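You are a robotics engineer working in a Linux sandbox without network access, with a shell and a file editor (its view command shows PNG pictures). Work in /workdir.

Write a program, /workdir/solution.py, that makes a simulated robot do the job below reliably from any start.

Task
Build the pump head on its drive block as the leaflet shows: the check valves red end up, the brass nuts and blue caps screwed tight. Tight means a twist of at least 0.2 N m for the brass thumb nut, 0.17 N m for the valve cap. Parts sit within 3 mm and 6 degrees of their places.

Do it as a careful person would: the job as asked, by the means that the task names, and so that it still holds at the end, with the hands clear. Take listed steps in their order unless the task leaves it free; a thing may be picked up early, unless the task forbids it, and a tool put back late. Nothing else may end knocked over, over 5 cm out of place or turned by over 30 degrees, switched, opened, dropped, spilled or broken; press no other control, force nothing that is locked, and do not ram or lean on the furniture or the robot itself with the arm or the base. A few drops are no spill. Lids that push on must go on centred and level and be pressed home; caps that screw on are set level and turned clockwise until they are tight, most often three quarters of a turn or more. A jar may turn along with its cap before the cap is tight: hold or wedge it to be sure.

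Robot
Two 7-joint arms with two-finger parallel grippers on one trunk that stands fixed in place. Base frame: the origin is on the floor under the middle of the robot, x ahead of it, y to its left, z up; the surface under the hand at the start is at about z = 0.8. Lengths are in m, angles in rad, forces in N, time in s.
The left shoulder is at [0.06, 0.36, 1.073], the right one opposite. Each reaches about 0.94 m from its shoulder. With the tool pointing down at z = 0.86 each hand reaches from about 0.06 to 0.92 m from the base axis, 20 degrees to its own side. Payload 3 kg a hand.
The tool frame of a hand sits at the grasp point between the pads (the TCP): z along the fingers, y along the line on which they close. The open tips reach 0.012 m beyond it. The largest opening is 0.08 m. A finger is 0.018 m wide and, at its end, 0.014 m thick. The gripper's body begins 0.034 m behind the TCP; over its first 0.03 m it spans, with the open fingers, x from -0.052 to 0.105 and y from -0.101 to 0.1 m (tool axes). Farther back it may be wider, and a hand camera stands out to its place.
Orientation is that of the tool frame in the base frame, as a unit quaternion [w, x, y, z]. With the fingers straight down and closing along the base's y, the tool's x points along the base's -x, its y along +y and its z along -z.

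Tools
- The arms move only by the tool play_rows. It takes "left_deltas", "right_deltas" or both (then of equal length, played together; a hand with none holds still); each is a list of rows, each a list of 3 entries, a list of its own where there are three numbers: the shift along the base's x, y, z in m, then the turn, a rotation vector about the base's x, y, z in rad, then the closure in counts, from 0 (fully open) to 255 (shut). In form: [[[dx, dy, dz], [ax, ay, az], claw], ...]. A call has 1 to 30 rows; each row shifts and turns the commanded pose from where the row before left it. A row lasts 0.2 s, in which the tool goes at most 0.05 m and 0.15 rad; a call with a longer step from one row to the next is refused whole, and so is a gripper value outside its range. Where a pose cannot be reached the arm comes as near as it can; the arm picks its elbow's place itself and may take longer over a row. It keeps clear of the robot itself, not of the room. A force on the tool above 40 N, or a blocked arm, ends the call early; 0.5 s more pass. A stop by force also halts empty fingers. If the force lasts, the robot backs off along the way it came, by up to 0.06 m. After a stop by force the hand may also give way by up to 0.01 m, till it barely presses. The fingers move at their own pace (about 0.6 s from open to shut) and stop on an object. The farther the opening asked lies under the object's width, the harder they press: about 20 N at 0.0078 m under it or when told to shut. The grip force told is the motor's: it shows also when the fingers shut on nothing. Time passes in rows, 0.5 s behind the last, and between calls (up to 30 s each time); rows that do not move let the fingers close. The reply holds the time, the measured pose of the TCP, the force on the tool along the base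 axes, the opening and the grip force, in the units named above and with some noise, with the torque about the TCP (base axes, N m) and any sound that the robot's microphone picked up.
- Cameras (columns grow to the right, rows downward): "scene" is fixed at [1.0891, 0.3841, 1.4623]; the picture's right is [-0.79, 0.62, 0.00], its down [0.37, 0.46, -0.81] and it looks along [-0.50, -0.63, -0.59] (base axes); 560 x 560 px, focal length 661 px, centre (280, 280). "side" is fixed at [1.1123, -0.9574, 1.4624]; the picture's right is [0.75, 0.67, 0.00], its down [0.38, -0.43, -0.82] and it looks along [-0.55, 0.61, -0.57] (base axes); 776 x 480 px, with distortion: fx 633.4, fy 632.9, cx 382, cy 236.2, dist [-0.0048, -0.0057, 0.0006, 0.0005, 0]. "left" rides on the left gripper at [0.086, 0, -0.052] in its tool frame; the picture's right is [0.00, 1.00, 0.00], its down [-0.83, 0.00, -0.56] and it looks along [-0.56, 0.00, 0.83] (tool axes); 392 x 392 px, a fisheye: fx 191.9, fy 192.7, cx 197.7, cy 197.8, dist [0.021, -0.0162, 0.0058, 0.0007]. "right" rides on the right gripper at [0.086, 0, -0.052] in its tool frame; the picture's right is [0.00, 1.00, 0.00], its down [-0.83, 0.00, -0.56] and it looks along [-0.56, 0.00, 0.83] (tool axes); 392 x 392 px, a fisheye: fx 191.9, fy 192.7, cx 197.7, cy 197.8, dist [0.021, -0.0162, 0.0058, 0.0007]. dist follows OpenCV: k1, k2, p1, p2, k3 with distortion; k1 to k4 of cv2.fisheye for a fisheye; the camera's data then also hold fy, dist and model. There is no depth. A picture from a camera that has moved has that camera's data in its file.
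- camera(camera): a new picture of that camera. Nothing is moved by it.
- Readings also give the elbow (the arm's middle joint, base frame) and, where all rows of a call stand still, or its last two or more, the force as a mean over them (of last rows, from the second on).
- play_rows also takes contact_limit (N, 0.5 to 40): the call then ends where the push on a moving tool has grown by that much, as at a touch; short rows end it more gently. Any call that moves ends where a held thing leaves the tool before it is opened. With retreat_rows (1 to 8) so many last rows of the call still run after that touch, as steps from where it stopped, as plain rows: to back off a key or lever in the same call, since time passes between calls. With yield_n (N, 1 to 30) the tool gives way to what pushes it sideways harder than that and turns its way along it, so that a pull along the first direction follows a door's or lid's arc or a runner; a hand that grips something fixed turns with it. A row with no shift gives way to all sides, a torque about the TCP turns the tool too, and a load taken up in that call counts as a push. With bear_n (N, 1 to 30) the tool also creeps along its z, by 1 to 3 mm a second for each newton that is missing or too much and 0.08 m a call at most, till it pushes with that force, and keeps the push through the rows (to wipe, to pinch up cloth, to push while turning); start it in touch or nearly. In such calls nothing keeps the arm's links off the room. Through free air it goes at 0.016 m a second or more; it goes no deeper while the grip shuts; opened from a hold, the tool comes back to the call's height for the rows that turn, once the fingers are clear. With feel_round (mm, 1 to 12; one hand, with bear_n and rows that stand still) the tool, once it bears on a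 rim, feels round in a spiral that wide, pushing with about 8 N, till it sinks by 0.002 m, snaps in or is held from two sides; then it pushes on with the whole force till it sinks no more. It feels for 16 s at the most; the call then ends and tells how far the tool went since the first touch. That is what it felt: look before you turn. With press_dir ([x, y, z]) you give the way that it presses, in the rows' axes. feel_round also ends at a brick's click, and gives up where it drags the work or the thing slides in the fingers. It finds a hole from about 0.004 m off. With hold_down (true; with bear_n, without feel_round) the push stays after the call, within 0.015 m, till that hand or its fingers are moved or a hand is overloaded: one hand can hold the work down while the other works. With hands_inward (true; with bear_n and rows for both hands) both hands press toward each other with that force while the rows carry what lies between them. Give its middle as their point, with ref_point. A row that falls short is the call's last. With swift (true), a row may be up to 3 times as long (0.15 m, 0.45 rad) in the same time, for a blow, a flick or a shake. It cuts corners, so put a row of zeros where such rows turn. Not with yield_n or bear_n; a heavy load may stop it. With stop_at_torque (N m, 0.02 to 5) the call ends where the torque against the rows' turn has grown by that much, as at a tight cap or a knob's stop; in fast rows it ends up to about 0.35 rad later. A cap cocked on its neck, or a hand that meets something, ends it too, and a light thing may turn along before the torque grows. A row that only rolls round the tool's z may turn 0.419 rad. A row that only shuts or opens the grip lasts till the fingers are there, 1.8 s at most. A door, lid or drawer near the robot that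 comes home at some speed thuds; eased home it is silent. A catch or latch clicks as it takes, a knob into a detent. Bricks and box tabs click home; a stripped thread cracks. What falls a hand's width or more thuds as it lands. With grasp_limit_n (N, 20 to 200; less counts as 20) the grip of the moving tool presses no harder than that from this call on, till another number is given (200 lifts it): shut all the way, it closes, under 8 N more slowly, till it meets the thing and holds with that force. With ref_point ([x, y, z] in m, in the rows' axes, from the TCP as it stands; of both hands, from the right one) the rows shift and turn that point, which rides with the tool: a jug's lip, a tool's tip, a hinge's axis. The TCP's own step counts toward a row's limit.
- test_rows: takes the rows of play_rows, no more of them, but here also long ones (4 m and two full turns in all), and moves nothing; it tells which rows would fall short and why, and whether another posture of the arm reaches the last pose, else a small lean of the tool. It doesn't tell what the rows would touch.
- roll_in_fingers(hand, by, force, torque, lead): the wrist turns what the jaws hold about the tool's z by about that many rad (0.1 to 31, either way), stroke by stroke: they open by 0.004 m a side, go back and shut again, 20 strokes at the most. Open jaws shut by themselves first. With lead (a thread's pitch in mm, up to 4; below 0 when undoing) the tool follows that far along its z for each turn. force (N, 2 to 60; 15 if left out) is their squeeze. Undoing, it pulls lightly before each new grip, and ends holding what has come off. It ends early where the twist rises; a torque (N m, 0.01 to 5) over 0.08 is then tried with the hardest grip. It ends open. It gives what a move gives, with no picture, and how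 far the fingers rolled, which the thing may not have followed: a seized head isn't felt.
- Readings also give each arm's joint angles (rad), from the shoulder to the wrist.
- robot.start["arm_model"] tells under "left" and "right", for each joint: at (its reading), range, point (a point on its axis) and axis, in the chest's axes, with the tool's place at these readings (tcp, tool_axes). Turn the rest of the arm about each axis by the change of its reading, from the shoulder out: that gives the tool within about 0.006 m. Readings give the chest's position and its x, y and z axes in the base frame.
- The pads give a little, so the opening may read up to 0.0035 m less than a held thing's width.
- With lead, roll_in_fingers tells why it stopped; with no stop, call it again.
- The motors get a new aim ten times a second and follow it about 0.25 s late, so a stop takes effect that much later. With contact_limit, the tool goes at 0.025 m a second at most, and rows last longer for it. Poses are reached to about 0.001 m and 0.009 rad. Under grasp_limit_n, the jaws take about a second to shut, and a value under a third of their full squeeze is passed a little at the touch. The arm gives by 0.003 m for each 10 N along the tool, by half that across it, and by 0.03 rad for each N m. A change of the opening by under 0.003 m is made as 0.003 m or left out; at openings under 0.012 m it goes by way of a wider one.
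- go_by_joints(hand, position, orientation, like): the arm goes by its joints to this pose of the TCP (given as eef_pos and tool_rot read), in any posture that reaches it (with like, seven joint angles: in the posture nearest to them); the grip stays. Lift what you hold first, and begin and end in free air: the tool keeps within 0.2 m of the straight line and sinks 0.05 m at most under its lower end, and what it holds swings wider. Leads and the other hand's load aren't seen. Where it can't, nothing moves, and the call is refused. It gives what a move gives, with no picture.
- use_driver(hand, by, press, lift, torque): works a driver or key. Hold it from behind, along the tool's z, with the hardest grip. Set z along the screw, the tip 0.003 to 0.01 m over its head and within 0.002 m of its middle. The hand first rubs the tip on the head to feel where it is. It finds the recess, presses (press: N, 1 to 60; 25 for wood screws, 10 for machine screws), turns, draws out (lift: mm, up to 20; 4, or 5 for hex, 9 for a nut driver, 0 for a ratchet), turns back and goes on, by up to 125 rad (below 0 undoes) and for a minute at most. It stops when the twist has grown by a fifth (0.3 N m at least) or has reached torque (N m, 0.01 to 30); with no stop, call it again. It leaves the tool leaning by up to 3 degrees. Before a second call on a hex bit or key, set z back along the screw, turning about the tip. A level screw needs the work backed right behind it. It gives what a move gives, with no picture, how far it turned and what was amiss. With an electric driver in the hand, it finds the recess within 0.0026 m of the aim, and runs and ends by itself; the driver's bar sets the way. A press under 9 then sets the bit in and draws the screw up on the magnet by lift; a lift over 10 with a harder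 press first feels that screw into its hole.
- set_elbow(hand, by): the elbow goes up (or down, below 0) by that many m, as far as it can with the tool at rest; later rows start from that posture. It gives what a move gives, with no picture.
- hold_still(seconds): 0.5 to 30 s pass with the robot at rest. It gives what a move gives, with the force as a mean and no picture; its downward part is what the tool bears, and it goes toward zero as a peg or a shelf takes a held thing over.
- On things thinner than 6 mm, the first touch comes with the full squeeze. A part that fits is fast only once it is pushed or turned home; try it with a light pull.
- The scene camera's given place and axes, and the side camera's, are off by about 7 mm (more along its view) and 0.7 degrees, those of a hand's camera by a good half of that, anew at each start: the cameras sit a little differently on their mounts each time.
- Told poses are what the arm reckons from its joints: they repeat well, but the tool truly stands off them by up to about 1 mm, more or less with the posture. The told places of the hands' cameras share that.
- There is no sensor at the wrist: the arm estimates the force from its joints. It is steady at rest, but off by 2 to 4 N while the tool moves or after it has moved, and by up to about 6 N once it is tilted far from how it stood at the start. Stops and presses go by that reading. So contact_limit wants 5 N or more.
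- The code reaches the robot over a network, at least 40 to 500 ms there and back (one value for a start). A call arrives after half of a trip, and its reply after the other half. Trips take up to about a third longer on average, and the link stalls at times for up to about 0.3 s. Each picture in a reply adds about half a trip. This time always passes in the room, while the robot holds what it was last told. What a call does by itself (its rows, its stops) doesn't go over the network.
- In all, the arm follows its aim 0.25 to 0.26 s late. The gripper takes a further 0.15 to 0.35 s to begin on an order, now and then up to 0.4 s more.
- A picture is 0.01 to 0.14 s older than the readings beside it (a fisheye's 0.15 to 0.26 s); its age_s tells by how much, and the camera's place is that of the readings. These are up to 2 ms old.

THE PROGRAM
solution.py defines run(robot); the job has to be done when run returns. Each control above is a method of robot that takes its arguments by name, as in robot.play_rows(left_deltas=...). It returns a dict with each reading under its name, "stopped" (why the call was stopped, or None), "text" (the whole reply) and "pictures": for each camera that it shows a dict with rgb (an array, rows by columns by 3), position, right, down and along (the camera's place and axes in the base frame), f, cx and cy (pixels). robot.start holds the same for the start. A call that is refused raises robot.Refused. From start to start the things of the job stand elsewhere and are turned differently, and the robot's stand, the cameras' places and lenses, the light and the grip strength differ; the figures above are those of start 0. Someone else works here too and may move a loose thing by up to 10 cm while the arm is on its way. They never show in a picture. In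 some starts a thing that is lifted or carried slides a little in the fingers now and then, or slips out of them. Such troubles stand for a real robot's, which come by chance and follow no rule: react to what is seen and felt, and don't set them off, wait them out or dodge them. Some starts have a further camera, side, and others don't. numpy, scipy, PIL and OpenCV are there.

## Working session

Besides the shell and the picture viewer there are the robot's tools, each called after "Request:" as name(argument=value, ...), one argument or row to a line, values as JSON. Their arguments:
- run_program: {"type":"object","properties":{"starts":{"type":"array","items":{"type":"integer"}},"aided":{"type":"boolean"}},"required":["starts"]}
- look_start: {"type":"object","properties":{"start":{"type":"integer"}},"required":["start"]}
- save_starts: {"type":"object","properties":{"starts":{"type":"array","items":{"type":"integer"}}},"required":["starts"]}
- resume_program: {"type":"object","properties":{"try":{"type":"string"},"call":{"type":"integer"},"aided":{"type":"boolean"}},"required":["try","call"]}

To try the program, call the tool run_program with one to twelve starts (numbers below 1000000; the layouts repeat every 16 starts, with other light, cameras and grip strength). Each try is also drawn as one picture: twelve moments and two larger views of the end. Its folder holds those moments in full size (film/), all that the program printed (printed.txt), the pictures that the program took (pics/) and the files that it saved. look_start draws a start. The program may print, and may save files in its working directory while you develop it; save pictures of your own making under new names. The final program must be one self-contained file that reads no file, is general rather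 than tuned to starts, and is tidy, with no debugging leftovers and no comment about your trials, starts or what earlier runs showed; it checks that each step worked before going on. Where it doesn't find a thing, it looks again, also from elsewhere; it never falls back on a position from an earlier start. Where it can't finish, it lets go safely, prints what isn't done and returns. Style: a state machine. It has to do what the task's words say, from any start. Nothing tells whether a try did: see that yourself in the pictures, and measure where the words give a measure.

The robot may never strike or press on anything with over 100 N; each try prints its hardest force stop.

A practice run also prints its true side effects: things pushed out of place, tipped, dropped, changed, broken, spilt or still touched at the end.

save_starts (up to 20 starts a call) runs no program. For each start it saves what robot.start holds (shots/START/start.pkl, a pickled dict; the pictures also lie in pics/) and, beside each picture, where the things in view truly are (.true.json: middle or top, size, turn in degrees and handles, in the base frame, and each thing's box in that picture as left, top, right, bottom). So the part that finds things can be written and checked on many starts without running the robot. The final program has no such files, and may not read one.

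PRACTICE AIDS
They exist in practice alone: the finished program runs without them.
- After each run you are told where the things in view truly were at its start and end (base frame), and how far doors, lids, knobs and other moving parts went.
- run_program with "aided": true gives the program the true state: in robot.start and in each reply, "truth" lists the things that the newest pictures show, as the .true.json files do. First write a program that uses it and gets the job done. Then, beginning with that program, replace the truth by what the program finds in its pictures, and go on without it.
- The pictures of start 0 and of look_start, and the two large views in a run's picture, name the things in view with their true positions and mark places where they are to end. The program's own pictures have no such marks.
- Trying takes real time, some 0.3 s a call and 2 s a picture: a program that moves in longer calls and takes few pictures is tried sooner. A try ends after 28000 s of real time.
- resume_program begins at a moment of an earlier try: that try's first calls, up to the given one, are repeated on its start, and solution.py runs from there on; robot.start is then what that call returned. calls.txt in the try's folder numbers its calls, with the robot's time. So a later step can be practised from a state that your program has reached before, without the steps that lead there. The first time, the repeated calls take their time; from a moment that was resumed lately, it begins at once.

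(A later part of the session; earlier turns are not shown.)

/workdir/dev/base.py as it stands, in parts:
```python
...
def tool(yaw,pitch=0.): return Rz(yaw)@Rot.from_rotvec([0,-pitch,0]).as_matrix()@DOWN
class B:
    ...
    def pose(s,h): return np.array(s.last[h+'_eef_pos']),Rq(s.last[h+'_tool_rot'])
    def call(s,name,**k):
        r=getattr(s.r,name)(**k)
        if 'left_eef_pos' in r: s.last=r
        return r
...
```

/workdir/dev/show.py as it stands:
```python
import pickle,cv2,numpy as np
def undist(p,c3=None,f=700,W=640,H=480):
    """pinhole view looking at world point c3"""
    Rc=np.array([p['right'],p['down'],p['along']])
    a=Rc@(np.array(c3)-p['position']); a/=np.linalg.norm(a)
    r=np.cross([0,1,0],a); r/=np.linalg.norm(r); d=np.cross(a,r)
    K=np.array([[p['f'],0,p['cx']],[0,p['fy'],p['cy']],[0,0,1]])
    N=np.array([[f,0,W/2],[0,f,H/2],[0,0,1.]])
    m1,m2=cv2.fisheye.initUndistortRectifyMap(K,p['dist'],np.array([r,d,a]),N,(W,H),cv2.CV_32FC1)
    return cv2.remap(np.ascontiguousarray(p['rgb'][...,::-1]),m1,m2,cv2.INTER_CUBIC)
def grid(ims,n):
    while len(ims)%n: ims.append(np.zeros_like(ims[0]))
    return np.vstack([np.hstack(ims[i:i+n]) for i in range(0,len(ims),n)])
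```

Request:
run_program(
  starts=[0],
  aided=true,
)

```text
start 0: the program ran to its end; ended at 59 s after 50 calls; force stops 0; side effects: none; picture: runs/004_start0/film.png
truly, at the start (base frame, m): pump drive block middle [0.619, -0.279, 0.852], turned 94.0 degrees; wash plate middle [0.785, -0.438, 0.809], turned -46.0 degrees; pump head middle [0.604, -0.436, 0.821], turned 10.0 degrees; piston middle [0.595, -0.059, 0.839], turned 89.0 degrees; piston seal middle [0.702, 0.066, 0.804], turned -74.0 degrees; check valve middle [0.745, -0.029, 0.812], turned -171.0 degrees; piston middle [0.595, -0.014, 0.839], turned 89.0 degrees; piston seal middle [0.447, -0.086, 0.804], turned -173.0 degrees; check valve middle [0.464, 0.067, 0.812], turned -112.0 degrees; link capillary middle [0.48, -0.117, 0.823], turned -107.0 degrees; brass thumb nut middle [0.68, -0.01, 0.808], turned -44.0 degrees; valve cap middle [0.731, -0.246, 0.813], turned -17.0 degrees; brass thumb nut middle [0.52, -0.225, 0.808], turned -12.0 degrees; valve cap middle [0.803, -0.079, 0.813], turned -148.0 degrees; leaflet middle [0.395, -0.581, 0.933], turned 86.0 degrees; piston holder middle [0.596, 0.016, 0.81], turned 89.0 degrees
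truly, at the end (base frame, m): pump drive block middle [0.619, -0.279, 0.852], turned 94.0 degrees; wash plate middle [0.785, -0.438, 0.809], turned -46.0 degrees; pump head middle [0.604, -0.436, 0.821], turned 10.0 degrees; piston middle [0.595, -0.059, 0.839], turned 89.0 degrees; piston seal middle [0.702, 0.066, 0.804], turned -74.0 degrees; check valve middle [0.745, -0.029, 0.812], turned -171.0 degrees; piston middle [0.595, -0.014, 0.839], turned 89.0 degrees; piston seal middle [0.447, -0.086, 0.804], turned -173.0 degrees; check valve middle [0.464, 0.067, 0.812], turned -112.0 degrees; link capillary middle [0.48, -0.117, 0.823], turned -107.0 degrees; brass thumb nut middle [0.68, -0.01, 0.808], turned -44.0 degrees; valve cap middle [0.731, -0.246, 0.813], turned -15.0 degrees; brass thumb nut middle [0.52, -0.225, 0.808], turned -12.0 degrees; valve cap middle [0.803, -0.079, 0.813], turned -148.0 degrees; check valve holder middle [0.65, -0.09, 0.807], turned 90.0 degrees; leaflet middle [0.395, -0.581, 0.933], turned 86.0 degrees
ts allow a turn about the tool's z of: [3.84, -2.618]
chest position: [-0.0001, 0.0001, 1.0731]
chest axes: [[1.0, 0.0, 0.0], [0.0, 1.0, 0.0], [0.0, 0.0, 1.0]]
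   truth [([0.73, -0.246, 0.813], 0), ([0.803, -0.079, 0.813], 0)]
   truth [([0.731, -0.246, 0.845], 0), ([0.803, -0.079, 0.813], 0)]
[0.7309, -0.2435, 0.8508] 0.0222 20.1
stopped stopped in row 1 (right hand): the force on the tool changed by as much as was asked; the commanded pose now lies on the row's line, as far along as the tool got
time_s: 35.9
left_eef_pos: [0.6422, 0.1454, 1.0744]
left_tool_rot: [0.0, 0.0, 1.0, 0.0]
left_force: [0.6, -1.2, -0.7]
left_ft_torque: [-0.03, 0.2, 0.09]
left_grip_width: 0.08
left_gripper_force: 0.1
left_joint angles: [0.29, 0.218, 0.07, 1.777, -0.016, 1.148, 0.363]
left_elbow: [0.2008, 0.312, 1.364]
right_eef_pos: [0.731, -0.2433, 0.8189]
right_tool_rot: [0.001, -0.707, 0.708, 0.001]
right_force: [0.4, -0.6, -1.0]
right_ft_torque: [0.01, 0.03, 0.15]
right_grip_width: 0.0222
right_gripper_force: 20.1
right_joint angles: [0.016, 0.742, 0.178, 1.665, -0.173, 0.75, -1.295]
right_elbow: [0.333, -0.3408, 1.251]
right joints allow a turn about the tool's z of: [3.84, -2.618]
chest position: [-0.0001, 0.0001, 1.0731]
chest axes: [[1.0, 0.0, 0.0], [0.0, 1.0, 0.0], [0.0, 0.0, 1.0]]
stopped in row 1 (right hand): the force on the tool changed by as much as was asked; the commanded pose now lies on the row's line, as far along as the tool got
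[0.731, -0.2433, 0.819] [0.5, -0.5, -0.9]
[0.731, -0.2433, 0.819] 0.0362
   truth [([0.731, -0.246, 0.813], 0), ([0.803, -0.079, 0.813], 0)]
0 right hand would fall short: row 11, 12, 13, 14, 15, 16, 17, 18, 19, 20, 21, 22, 23, 24, 25, 26, 27, 28, 29 (row 11: the arm is stretched; short by 0.004 m and 0.0 rad; no clear posture reaches the last pose from here)
0.35 right hand would fall short: row 20, 21, 22, 23, 24, 25, 26, 27, 28, 29 (row 20: the arm is stretched; short by 0.006 m and 0.0 rad; no clear posture reaches the last pose from here)
0.6 right hand would fall short: row 24, 25, 26, 27, 28, 29 (row 24: the arm is stretched; short by 0.005 m and 0.0 rad; no clear posture reaches the last pose from here)
0.7 right hand would fall short: row 25, 26, 27, 28, 29 (row 25: the arm is stretched; short by 0.005 m and 0.0 rad; no clear posture reaches the last pose from here)
0.8 right hand would fall short: row 26, 27, 28, 29 (row 26: the arm is stretched; short by 0.008 m and 0.0 rad; no clear posture reaches the last pose from here)
```

```bash
cd /workdir; grep -v '^left_\|^chest\|elbow\|joint' runs/004_start0/printed.txt | cut -c1-420 | head -75;  python3 -c "
import sys; sys.path.insert(0,'dev')
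from show import *
L=pickle.load(open('runs/004_start0/log.pkl','rb'))
g=lambda im:((im/255.)**.7*255).astype(np.uint8)
a=[cv2.resize(g(l[2]['rgb'][190:340,130:270,::-1]),(392,420),interpolation=cv2.INTER_CUBIC) for l in L[:4]]
b=[cv2.resize(l[2]['rgb'][...,::-1],(784,784),interpolation=cv2.INTER_CUBIC) for l in L[5:7]]
cv2.imwrite('v/a.png',np.vstack([np.hstack(a),np.hstack(b)]))
"
```

```text
2.5 [ 0.1 -0.1 -0.2] [1.59 5.43 6.04] [0.3, -1.4, 1.1]
3.4 [0.  0.2 0.1] [-2.55 -3.67 -5.62] [1.3, -0.7, -0.1]
4.3 [-0.1  0.1  0. ] [-2.55 -3.67 -5.62] [1.3, -0.8, 0.0]
5.2 [ 0.   0.  -0.2] [3.51 1.92 3.32] [0.6, -0.9, -0.8]
hold [ 0.   0.1 -0.1] [3.51 1.92 3.32] [0.5, -1.0, -0.8]
9.2 [ 0.9 -0.5  0.3] [-2.16 -3.37  9.98] [-0.3, -1.4, -0.1]
10.2 [0.1 0.2 0.3] [ 3.84  2.28 -3.36] [0.8, -1.4, -0.9]
11.4 [-0.9  0.3  0.1] [-5.52 -1.2  -3.36] [-0.6, -0.2, -1.8]
12.3 [-0.4 -0.6 -0.1] [-1.68  1.08 -3.36] [-0.1, -2.0, -1.9]
hold [-0.5 -0.5 -0.1] [-1.68  1.08 -3.36] [-0.1, -2.0, -1.9]
15.5 [1.2 0.3 0.6] [ 5.66 -2.83  0.8 ] [0.7, 0.1, -1.7]
16.4 [-0.1 -0.3 -0.2] [ 2.83 -0.    3.63] [1.2, -0.6, -1.9]
17.4 [ 0.1 -0.1  0. ] [-2.83  5.66  3.63] [1.9, -0.7, -1.2]
18.3 [-0.2 -0.2 -0.5] [-1.42 -7.07 -2.03] [0.9, 0.0, -0.8]
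hold [-0.2 -0.2 -0.2] [-1.42 -7.07 -2.03] [0.8, 0.2, -0.8]
step [-0.2 -0.2 -0.2] [-1.42 -7.07 -2.03]
step [-0.2 -0.2 -0.2] [-1.42 -7.07 -2.03]
step [-0.2 -0.2 -0.2] [-1.42 -7.07 -2.03]
step [1.4 0.2 0. ] [-1.42 -7.07 -2.03]
step [ 1.1  0.2 -0.2] [-1.42 -7.07 -2.03]
step [ 1.1  0.3 -0.2] [-1.42 -7.07 -2.03]
0.0357
   truth [([0.731, -0.246, 0.813], 0), ([0.803, -0.079, 0.813], 0)]
time_s: 32.0
right_eef_pos: [0.7298, -0.2436, 0.819]
right_tool_rot: [-0.001, -0.706, 0.708, 0.003]
right_force: [-0.2, -0.3, -0.1]
right_mean force: [-0.02, -0.46, -0.04]
right_ft_torque: [0.1, -0.09, 0.2]
right_grip_width: 0.0222
right_gripper_force: 20.3
   truth [([0.73, -0.246, 0.813], 0), ([0.803, -0.079, 0.813], 0)]
   truth [([0.731, -0.246, 0.845], 0), ([0.803, -0.079, 0.813], 0)]
[0.7309, -0.2435, 0.8508] 0.0222 20.1
stopped stopped in row 1 (right hand): the force on the tool changed by as much as was asked; the commanded pose now lies on the row's line, as far along as the tool got
time_s: 35.9
right_eef_pos: [0.731, -0.2433, 0.8189]
right_tool_rot: [0.001, -0.707, 0.708, 0.001]
right_force: [0.4, -0.6, -1.0]
right_ft_torque: [0.01, 0.03, 0.15]
right_grip_width: 0.0222
right_gripper_force: 20.1
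stopped in row 1 (right hand): the force on the tool changed by as much as was asked; the commanded pose now lies on the row's line, as far along as the tool got
[0.731, -0.2433, 0.819] [0.5, -0.5, -0.9]
[0.731, -0.2433, 0.819] 0.0362
   truth [([0.731, -0.246, 0.813], 0), ([0.803, -0.079, 0.813], 0)]
0 right hand would fall short: row 11, 12, 13, 14, 15, 16, 17, 18, 19, 20, 21, 22, 23, 24, 25, 26, 27, 28, 29 (row 11: the arm is stretched; short by 0.004 m and 0.0 rad; no clear posture reaches the last pose from here)
0.35 right hand would fall short: row 20, 21, 22, 23, 24, 25, 26, 27, 28, 29 (row 20: the arm is stretched; short by 0.006 m and 0.0 rad; no clear posture reaches the last pose from here)
0.6 right hand would fall short: row 24, 25, 26, 27, 28, 29 (row 24: the arm is stretched; short by 0.005 m and 0.0 rad; no clear posture reaches the last pose from here)
0.7 right hand would fall short: row 25, 26, 27, 28, 29 (row 25: the arm is stretched; short by 0.005 m and 0.0 rad; no clear posture reaches the last pose from here)
0.8 right hand would fall short: row 26, 27, 28, 29 (row 26: the arm is stretched; short by 0.008 m and 0.0 rad; no clear posture reaches the last pose from here)
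```

```bash
cd /workdir; ls . dev runs
```

```text
.:
dev
pics
runs
shots
solution.py
start0
v

dev:
base.py
corr0.pkl
f1.py
f2.py
m0.py
show.py

runs:
002_start4
003_start0
004_start0
```

View /workdir/v/a.png

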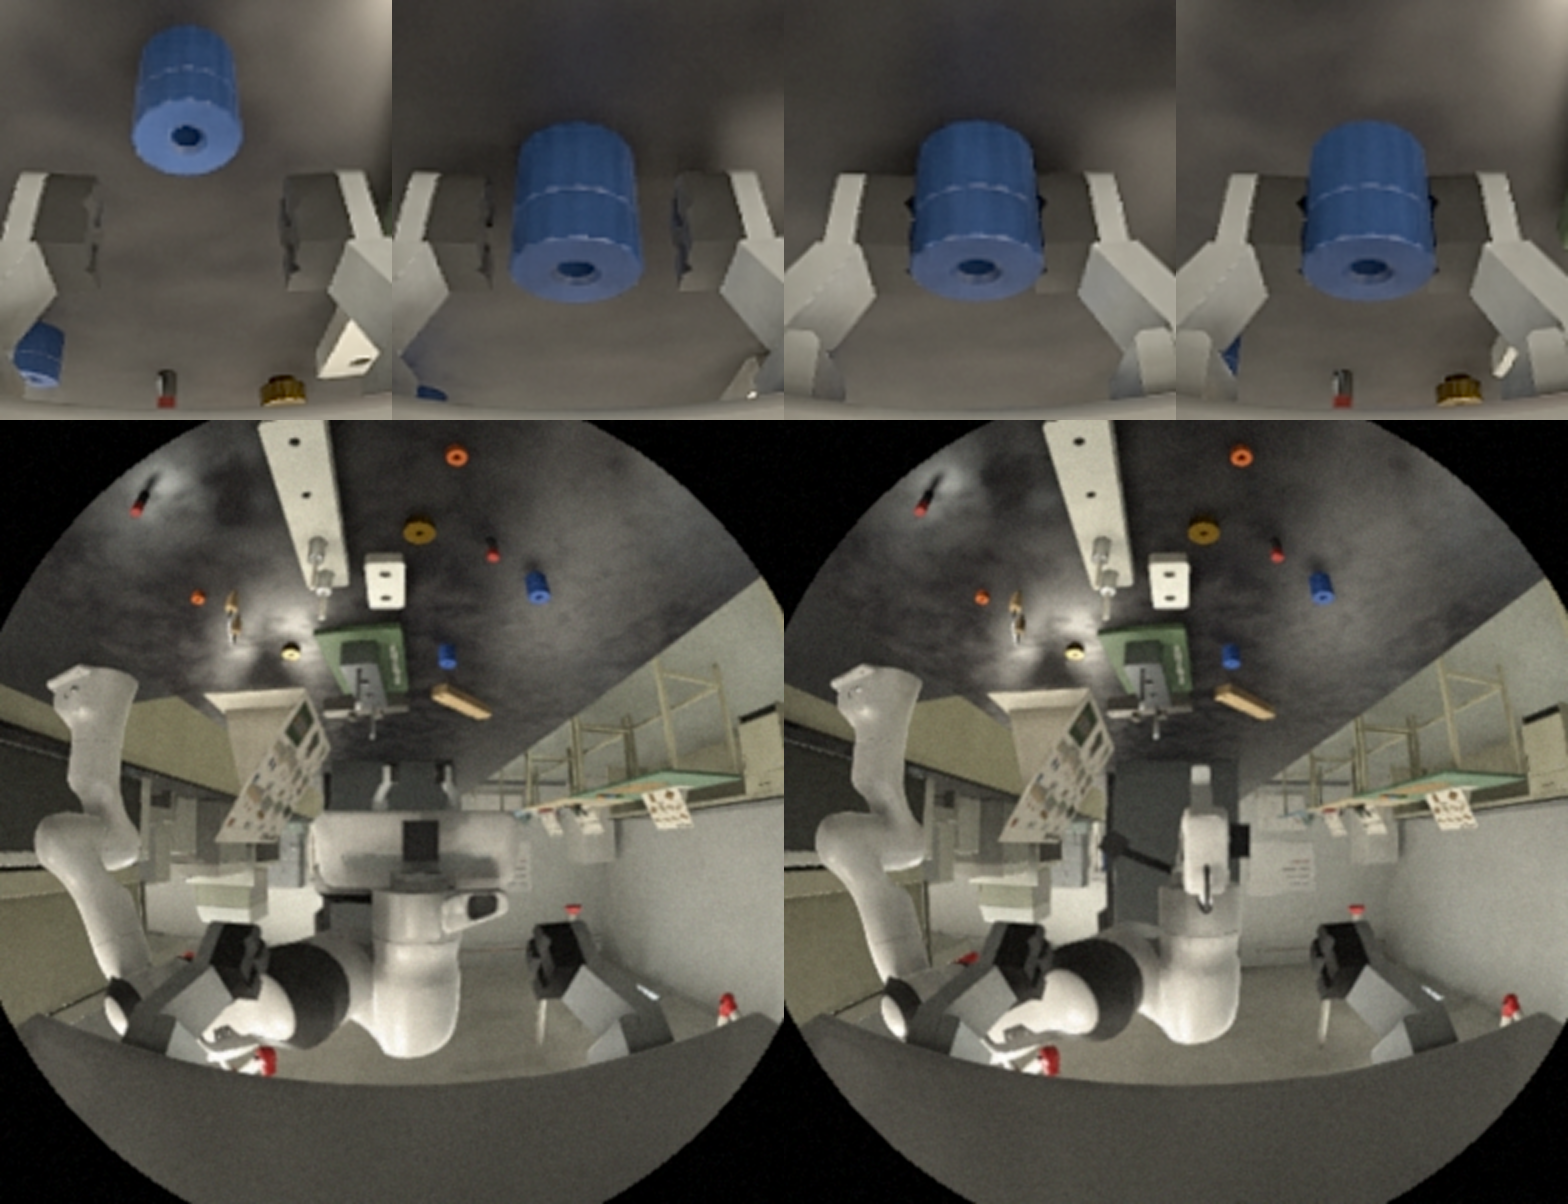

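```bash
cd /workdir; cat dev/base.py > solution.py; cat >> solution.py <<'EOF'
np.set_printoptions(precision=1,suppress=True,linewidth=200,formatter={'float':lambda x:'%5.1f'%x})
def run(robot):
    b=B(robot); h='right'; rng=np.random.default_rng(0); D=[]
    cp,cR=b.pose(h)
    def go(p,R,n=None,tail=0,tag='',**k):
        nonlocal cp,cR
        d=p-cp; rv=Rot.from_matrix(R@cR.T).as_rotvec()
        n=n or max(1,math.ceil(np.linalg.norm(d)/.04),math.ceil(np.linalg.norm(rv)/.14))
        q0=np.array(b.last['right_joint angles'])
        r=b.call('play_rows',right_deltas=[[list(map(float,d/n)),list(map(float,rv/n)),0]]*n+[[[0,0,0],[0,0,0],0]]*tail,**k)
        cp,cR=p.copy(),R; p0,R0=b.pose(h)
        e=np.r_[(p0-p)*1e3,Rot.from_matrix(R0@R.T).as_rotvec()*1e3]
        D.append((tag,np.r_[d,rv]*1e3,e,(np.array(r['right_joint angles'])-q0)*1e3,r['right_force'],r['time_s']))
    go(np.array([0.66,-0.3,1.1]),tool(0))
    for P,yaw in (([0.66,-0.25,0.98],0.3),([0.76,-0.15,0.96],1.5)):
        P=np.array(P); R=tool(yaw)
        for rep in range(4):
            go(P+rng.normal(0,.02,3)+[0,0,.03],tool(yaw+rng.normal(0,.3)),tag='away'); go(P,R,tag='long')
            for i in range(2): go(P-[0,0,.004*(i+1)],R,tag='down4')
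        for rep in range(3):
            go(P+[0,0,.015],R,tag='up'); go(P,R,tag='down15')
        for rep in range(3):
            go(P+[0,0,.015],R,tag='up'); go(P,R,n=8,tag='down15slow')
        for rep in range(3):
            go(P+[0,0,.015],R,tag='up'); go(P,R,tag='down15lim',contact_limit=8)
        for i in range(10): go(P+[0.0004*i,0,0],R,tag='x0.4')
        for i in range(10): go(P+[0.0036,0.0004*i,0],R,tag='y0.4')
        for i in range(10): go(P+[0.0036,0.0036,0],tool(yaw+0.003*i),tag='yaw3')
    pickle.dump(D,open('D.pkl','wb'))
EOF
```

```text
(no output)
```

Request:
run_program(
  starts=[0],
  aided=true,
)

```text
start 0: the program ran to its end; ended at 135 s after 129 calls; force stops 0; side effects: none; picture: runs/005_start0/film.png
truly, at the start (base frame, m): pump drive block middle [0.619, -0.279, 0.852], turned 94.0 degrees; wash plate middle [0.785, -0.438, 0.809], turned -46.0 degrees; pump head middle [0.604, -0.436, 0.821], turned 10.0 degrees; piston middle [0.595, -0.059, 0.839], turned 89.0 degrees; piston seal middle [0.702, 0.066, 0.804], turned -74.0 degrees; check valve middle [0.745, -0.029, 0.812], turned -171.0 degrees; piston middle [0.595, -0.014, 0.839], turned 89.0 degrees; piston seal middle [0.447, -0.086, 0.804], turned -173.0 degrees; check valve middle [0.464, 0.067, 0.812], turned -112.0 degrees; link capillary middle [0.48, -0.117, 0.823], turned -107.0 degrees; brass thumb nut middle [0.68, -0.01, 0.808], turned -44.0 degrees; valve cap middle [0.731, -0.246, 0.813], turned -17.0 degrees; brass thumb nut middle [0.52, -0.225, 0.808], turned -12.0 degrees; valve cap middle [0.803, -0.079, 0.813], turned -148.0 degrees; leaflet middle [0.395, -0.581, 0.933], turned 86.0 degrees; piston holder middle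 [0.596, 0.016, 0.81], turned 89.0 degrees
truly, at the end (base frame, m): pump drive block middle [0.619, -0.279, 0.852], turned 94.0 degrees; wash plate middle [0.785, -0.438, 0.809], turned -46.0 degrees; pump head middle [0.604, -0.436, 0.821], turned 10.0 degrees; piston middle [0.595, -0.059, 0.839], turned 89.0 degrees; piston seal middle [0.702, 0.066, 0.804], turned -74.0 degrees; check valve middle [0.745, -0.029, 0.812], turned -171.0 degrees; piston middle [0.595, -0.014, 0.839], turned 89.0 degrees; piston seal middle [0.447, -0.086, 0.804], turned -173.0 degrees; check valve middle [0.464, 0.067, 0.812], turned -112.0 degrees; link capillary middle [0.48, -0.117, 0.823], turned -107.0 degrees; brass thumb nut middle [0.68, -0.01, 0.808], turned -44.0 degrees; valve cap middle [0.731, -0.246, 0.813], turned -17.0 degrees; brass thumb nut middle [0.52, -0.225, 0.808], turned -12.0 degrees; valve cap middle [0.803, -0.079, 0.813], turned -148.0 degrees; check valve holder middle [0.65, -0.09, 0.807], turned 90.0 degrees; piston holder middle [0.596, 0.016, 0.81], turned 89.0 degrees
```

```bash
cd /workdir; python3 -c "
import pickle,numpy as np,glob
D=pickle.load(open(sorted(glob.glob('runs/*/D.pkl'))[-1],'rb'))
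f=lambda v,s:' '.join(s%x for x in v)
for t,d,e,q,F,tm in D[1:]:
    if t in('up','away'): continue
    print(t[:9],f(e[:3],'%.1f'),'|',f(e[3:],'%.0f'),'|',f(q,'%.0f'))
"
```

```text
long 0.3 0.0 0.8 | 0 0 1 | 8 45 -5 52 -8 -96 42
down4 0.3 0.2 0.8 | 0 0 1 | 0 6 -2 4 -2 -10 2
down4 0.6 0.4 0.3 | 0 0 1 | 2 7 0 3 -2 -9 0
long 0.3 0.3 0.8 | -1 4 1 | 24 94 -41 18 -15 -106 287
down4 0.0 0.3 0.9 | -0 2 1 | 0 4 0 7 -2 -11 -2
down4 0.3 0.4 0.1 | -0 2 1 | 0 7 -1 1 -2 -10 2
long 0.3 0.0 0.5 | -3 4 3 | 33 77 8 -59 -21 -13 59
down4 0.2 0.5 0.8 | -0 2 3 | 0 5 0 5 0 -11 0
down4 0.6 0.7 0.3 | -0 2 3 | 2 7 -1 3 -2 -10 2
long 0.1 -0.1 0.6 | 1 4 1 | -10 139 12 -184 -32 55 -210
down4 -0.1 0.1 0.4 | -0 2 -3 | 0 4 -2 7 0 -14 4
down4 -0.2 0.1 0.8 | -0 2 -3 | 1 5 0 2 -1 -7 1
down15 -0.1 0.1 1.1 | -0 2 -1 | 1 19 -2 12 -5 -31 4
down15 0.1 0.4 0.5 | -0 2 -3 | 1 22 -3 10 -5 -33 4
down15 0.4 0.5 0.6 | -0 2 -3 | 2 21 -1 14 -5 -33 4
down15slo 0.2 0.7 0.4 | -0 2 -3 | 2 19 -1 14 -5 -33 4
down15slo 0.0 0.3 0.0 | -0 2 -3 | 2 19 -2 14 -5 -33 4
down15slo 0.1 0.4 0.2 | -0 2 -3 | 2 19 -2 14 -5 -31 2
down15lim 0.0 0.3 -0.2 | -0 2 -1 | 2 19 -2 14 -3 -31 2
down15lim 0.2 0.0 -0.4 | -0 2 -3 | 2 21 -2 12 -7 -33 4
down15lim 0.3 0.3 -0.6 | -0 2 -3 | 2 19 -4 14 -5 -33 4
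x0.4 0.4 0.3 -0.2 | -0 2 -3 | 0 0 0 0 0 0 0
x0.4 0.0 0.3 -0.2 | -0 2 -3 | 0 0 0 0 0 0 0
x0.4 -0.4 0.3 -0.2 | -0 2 -3 | 0 0 0 0 0 0 0
x0.4 0.5 0.4 -0.2 | -0 2 -3 | 0 4 0 -7 -2 2 0
x0.4 0.1 0.4 -0.1 | -0 2 -3 | 0 0 0 2 0 0 0
x0.4 -0.3 0.4 -0.1 | -0 2 -3 | 0 0 0 0 0 0 0
x0.4 0.0 -0.2 0.0 | -0 2 -3 | 0 1 0 -4 0 2 -2
x0.4 0.3 0.6 0.0 | -0 2 -1 | 0 2 0 -3 0 0 2
x0.4 -0.1 0.5 -0.2 | -0 2 -3 | 0 0 0 0 0 0 0
x0.4 0.1 0.2 -0.3 | -0 2 -3 | 0 2 0 -2 0 2 0
y0.4 -0.0 0.6 -0.1 | -0 2 -3 | 0 0 0 0 0 0 0
y0.4 -0.0 0.2 -0.1 | -0 2 -3 | 0 0 0 0 0 0 0
y0.4 0.8 0.5 0.1 | -0 2 -3 | 1 2 0 -3 0 0 2
y0.4 0.8 0.1 0.1 | -0 2 -3 | 0 0 0 0 0 0 0
y0.4 -0.2 0.4 0.0 | -0 2 -3 | 0 -2 0 3 0 0 1
y0.4 0.8 0.7 0.2 | -0 2 -3 | 2 2 2 -3 -2 1 0
y0.4 0.7 0.2 0.1 | -0 2 -3 | 0 0 0 0 0 0 0
y0.4 0.8 -0.2 0.2 | -0 2 -3 | 0 0 0 0 0 0 0
y0.4 0.4 0.8 0.1 | -0 2 -3 | 2 0 0 0 0 0 4
y0.4 0.4 0.3 0.0 | -0 2 -3 | 0 0 0 0 0 0 0
yaw3 0.4 0.3 0.1 | -0 2 -3 | 0 0 0 0 0 0 0
yaw3 0.4 0.3 0.1 | -0 2 -6 | 0 0 0 0 0 0 0
yaw3 0.4 0.3 0.1 | -0 2 1 | -2 0 2 0 0 0 -9
yaw3 0.4 0.3 0.1 | -0 2 -4 | 0 0 -2 0 0 0 0
yaw3 0.4 0.3 0.1 | -0 2 -7 | 0 0 0 0 0 0 0
yaw3 0.4 0.3 0.1 | -0 2 0 | -2 0 2 0 0 0 -9
yaw3 0.4 0.3 0.1 | -0 2 -3 | 0 0 0 0 0 0 0
yaw3 0.4 0.4 0.1 | -0 2 4 | 0 0 2 0 0 0 -8
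yaw3 0.4 0.3 0.1 | -0 2 -1 | 0 0 0 0 0 0 0
yaw3 0.4 0.3 0.1 | -0 2 -4 | 0 0 0 0 0 0 0
long 0.5 0.2 1.1 | 0 3 -4 | 56 73 -66 -35 21 -46 309
down4 0.2 0.4 0.5 | 0 3 -1 | 0 4 0 3 -4 -8 -2
down4 0.3 0.2 0.5 | 0 3 -1 | 0 5 -2 4 0 -7 0
long 0.2 0.2 1.6 | 4 1 -3 | -28 -14 -25 60 15 -52 70
down4 0.4 0.1 0.3 | 1 1 -3 | 2 9 -1 0 -3 -6 -2
down4 0.7 0.3 0.7 | 1 1 -3 | 0 3 -2 1 0 -7 2
long 0.6 0.0 0.7 | -1 -1 3 | -47 -50 49 136 -33 -78 -253
down4 0.3 0.2 0.0 | 0 0 1 | 0 5 -2 3 0 -7 1
down4 0.7 0.6 0.8 | 0 0 1 | 1 4 -2 4 -2 -7 2
long 0.0 0.3 1.0 | 0 3 3 | -8 37 3 -37 -13 1 -69
down4 0.2 0.4 0.5 | 0 3 1 | 1 3 0 3 -1 -7 1
down4 0.0 0.2 0.5 | 0 3 1 | 0 6 -2 4 -2 -8 2
down15 0.8 0.8 1.1 | 0 0 1 | 2 14 -4 12 -4 -28 3
down15 0.5 0.7 1.2 | 0 0 1 | 2 14 -4 14 -6 -28 2
down15 0.5 0.5 0.9 | 0 0 1 | 2 14 -4 16 -6 -30 4
down15slo 0.3 0.4 0.8 | 0 3 1 | 2 16 -4 14 -4 -28 4
down15slo 0.4 0.5 0.4 | 0 3 1 | 2 16 -3 14 -4 -28 4
down15slo 0.5 0.6 0.3 | 0 3 1 | 2 16 -3 12 -5 -28 4
down15lim 0.6 -0.2 -0.1 | 0 3 1 | -24 19 32 14 -31 -24 16
down15lim 0.2 0.4 -0.2 | 0 3 1 | 1 16 -5 14 -3 -28 4
down15lim 0.2 0.3 -0.6 | 0 3 1 | 1 16 -3 14 -5 -30 4
x0.4 0.2 0.2 -0.3 | 0 3 1 | 0 -2 0 2 0 0 0
x0.4 -0.2 0.2 -0.4 | 0 3 1 | 0 0 0 0 0 0 0
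x0.4 0.8 0.3 -0.4 | 0 3 1 | 2 7 -2 -11 0 3 -2
x0.4 0.5 0.3 -0.1 | 0 3 1 | 0 -2 0 0 0 0 0
x0.4 0.0 0.3 -0.2 | 0 3 1 | 0 0 0 0 0 0 0
x0.4 0.3 0.4 -0.1 | 0 3 1 | 0 4 0 -5 -2 4 0
x0.4 -0.1 0.4 0.1 | 0 3 1 | 0 0 0 0 2 -2 0
x0.4 -0.5 0.4 0.1 | 0 3 1 | 0 0 0 0 0 0 0
x0.4 0.7 0.7 -0.1 | 0 3 1 | 2 5 0 -9 -2 5 0
x0.4 0.2 0.7 0.1 | 0 3 1 | 0 0 0 0 0 0 0
y0.4 0.2 0.7 0.0 | 0 3 1 | 0 0 0 0 0 0 0
y0.4 0.2 0.3 0.0 | 0 3 1 | 0 0 0 0 0 0 0
y0.4 0.2 -0.1 0.0 | 0 3 1 | 0 0 0 0 0 0 0
y0.4 1.1 0.2 0.1 | 0 3 1 | 2 4 0 -7 0 2 0
y0.4 0.3 0.4 0.0 | 0 3 1 | 0 -2 0 6 0 -2 2
y0.4 0.3 0.0 0.0 | 0 3 1 | 0 0 0 0 0 0 0
y0.4 0.8 0.3 -0.1 | 0 3 1 | 1 2 0 -6 0 2 0
y0.4 0.8 -0.1 -0.1 | 0 3 1 | 0 0 0 0 0 0 0
y0.4 -0.1 0.3 0.0 | 0 3 1 | 2 -2 0 4 0 -2 2
y0.4 0.7 0.6 0.0 | 0 3 1 | 2 3 0 -5 0 4 0
yaw3 0.7 0.6 0.0 | 0 3 1 | 0 0 0 0 0 0 0
yaw3 0.7 0.6 0.0 | 0 3 -2 | 0 0 0 0 0 0 0
yaw3 0.7 0.6 0.0 | 0 3 -5 | 0 0 0 0 0 0 0
yaw3 0.8 0.5 0.1 | 0 3 1 | -2 0 0 0 -2 0 -9
yaw3 0.8 0.5 0.0 | 0 3 -2 | 0 0 0 0 0 0 0
yaw3 0.8 0.5 0.1 | 0 3 -5 | 0 0 0 0 0 0 0
yaw3 0.8 0.5 0.1 | -1 1 0 | -2 0 2 0 -2 0 -7
yaw3 0.8 0.5 0.0 | -1 1 -3 | 0 0 0 0 0 0 0
yaw3 0.8 0.5 0.1 | -1 1 -6 | 0 0 0 0 0 0 0
yaw3 0.8 0.5 0.1 | 1 1 1 | 0 0 2 0 0 0 -9
```

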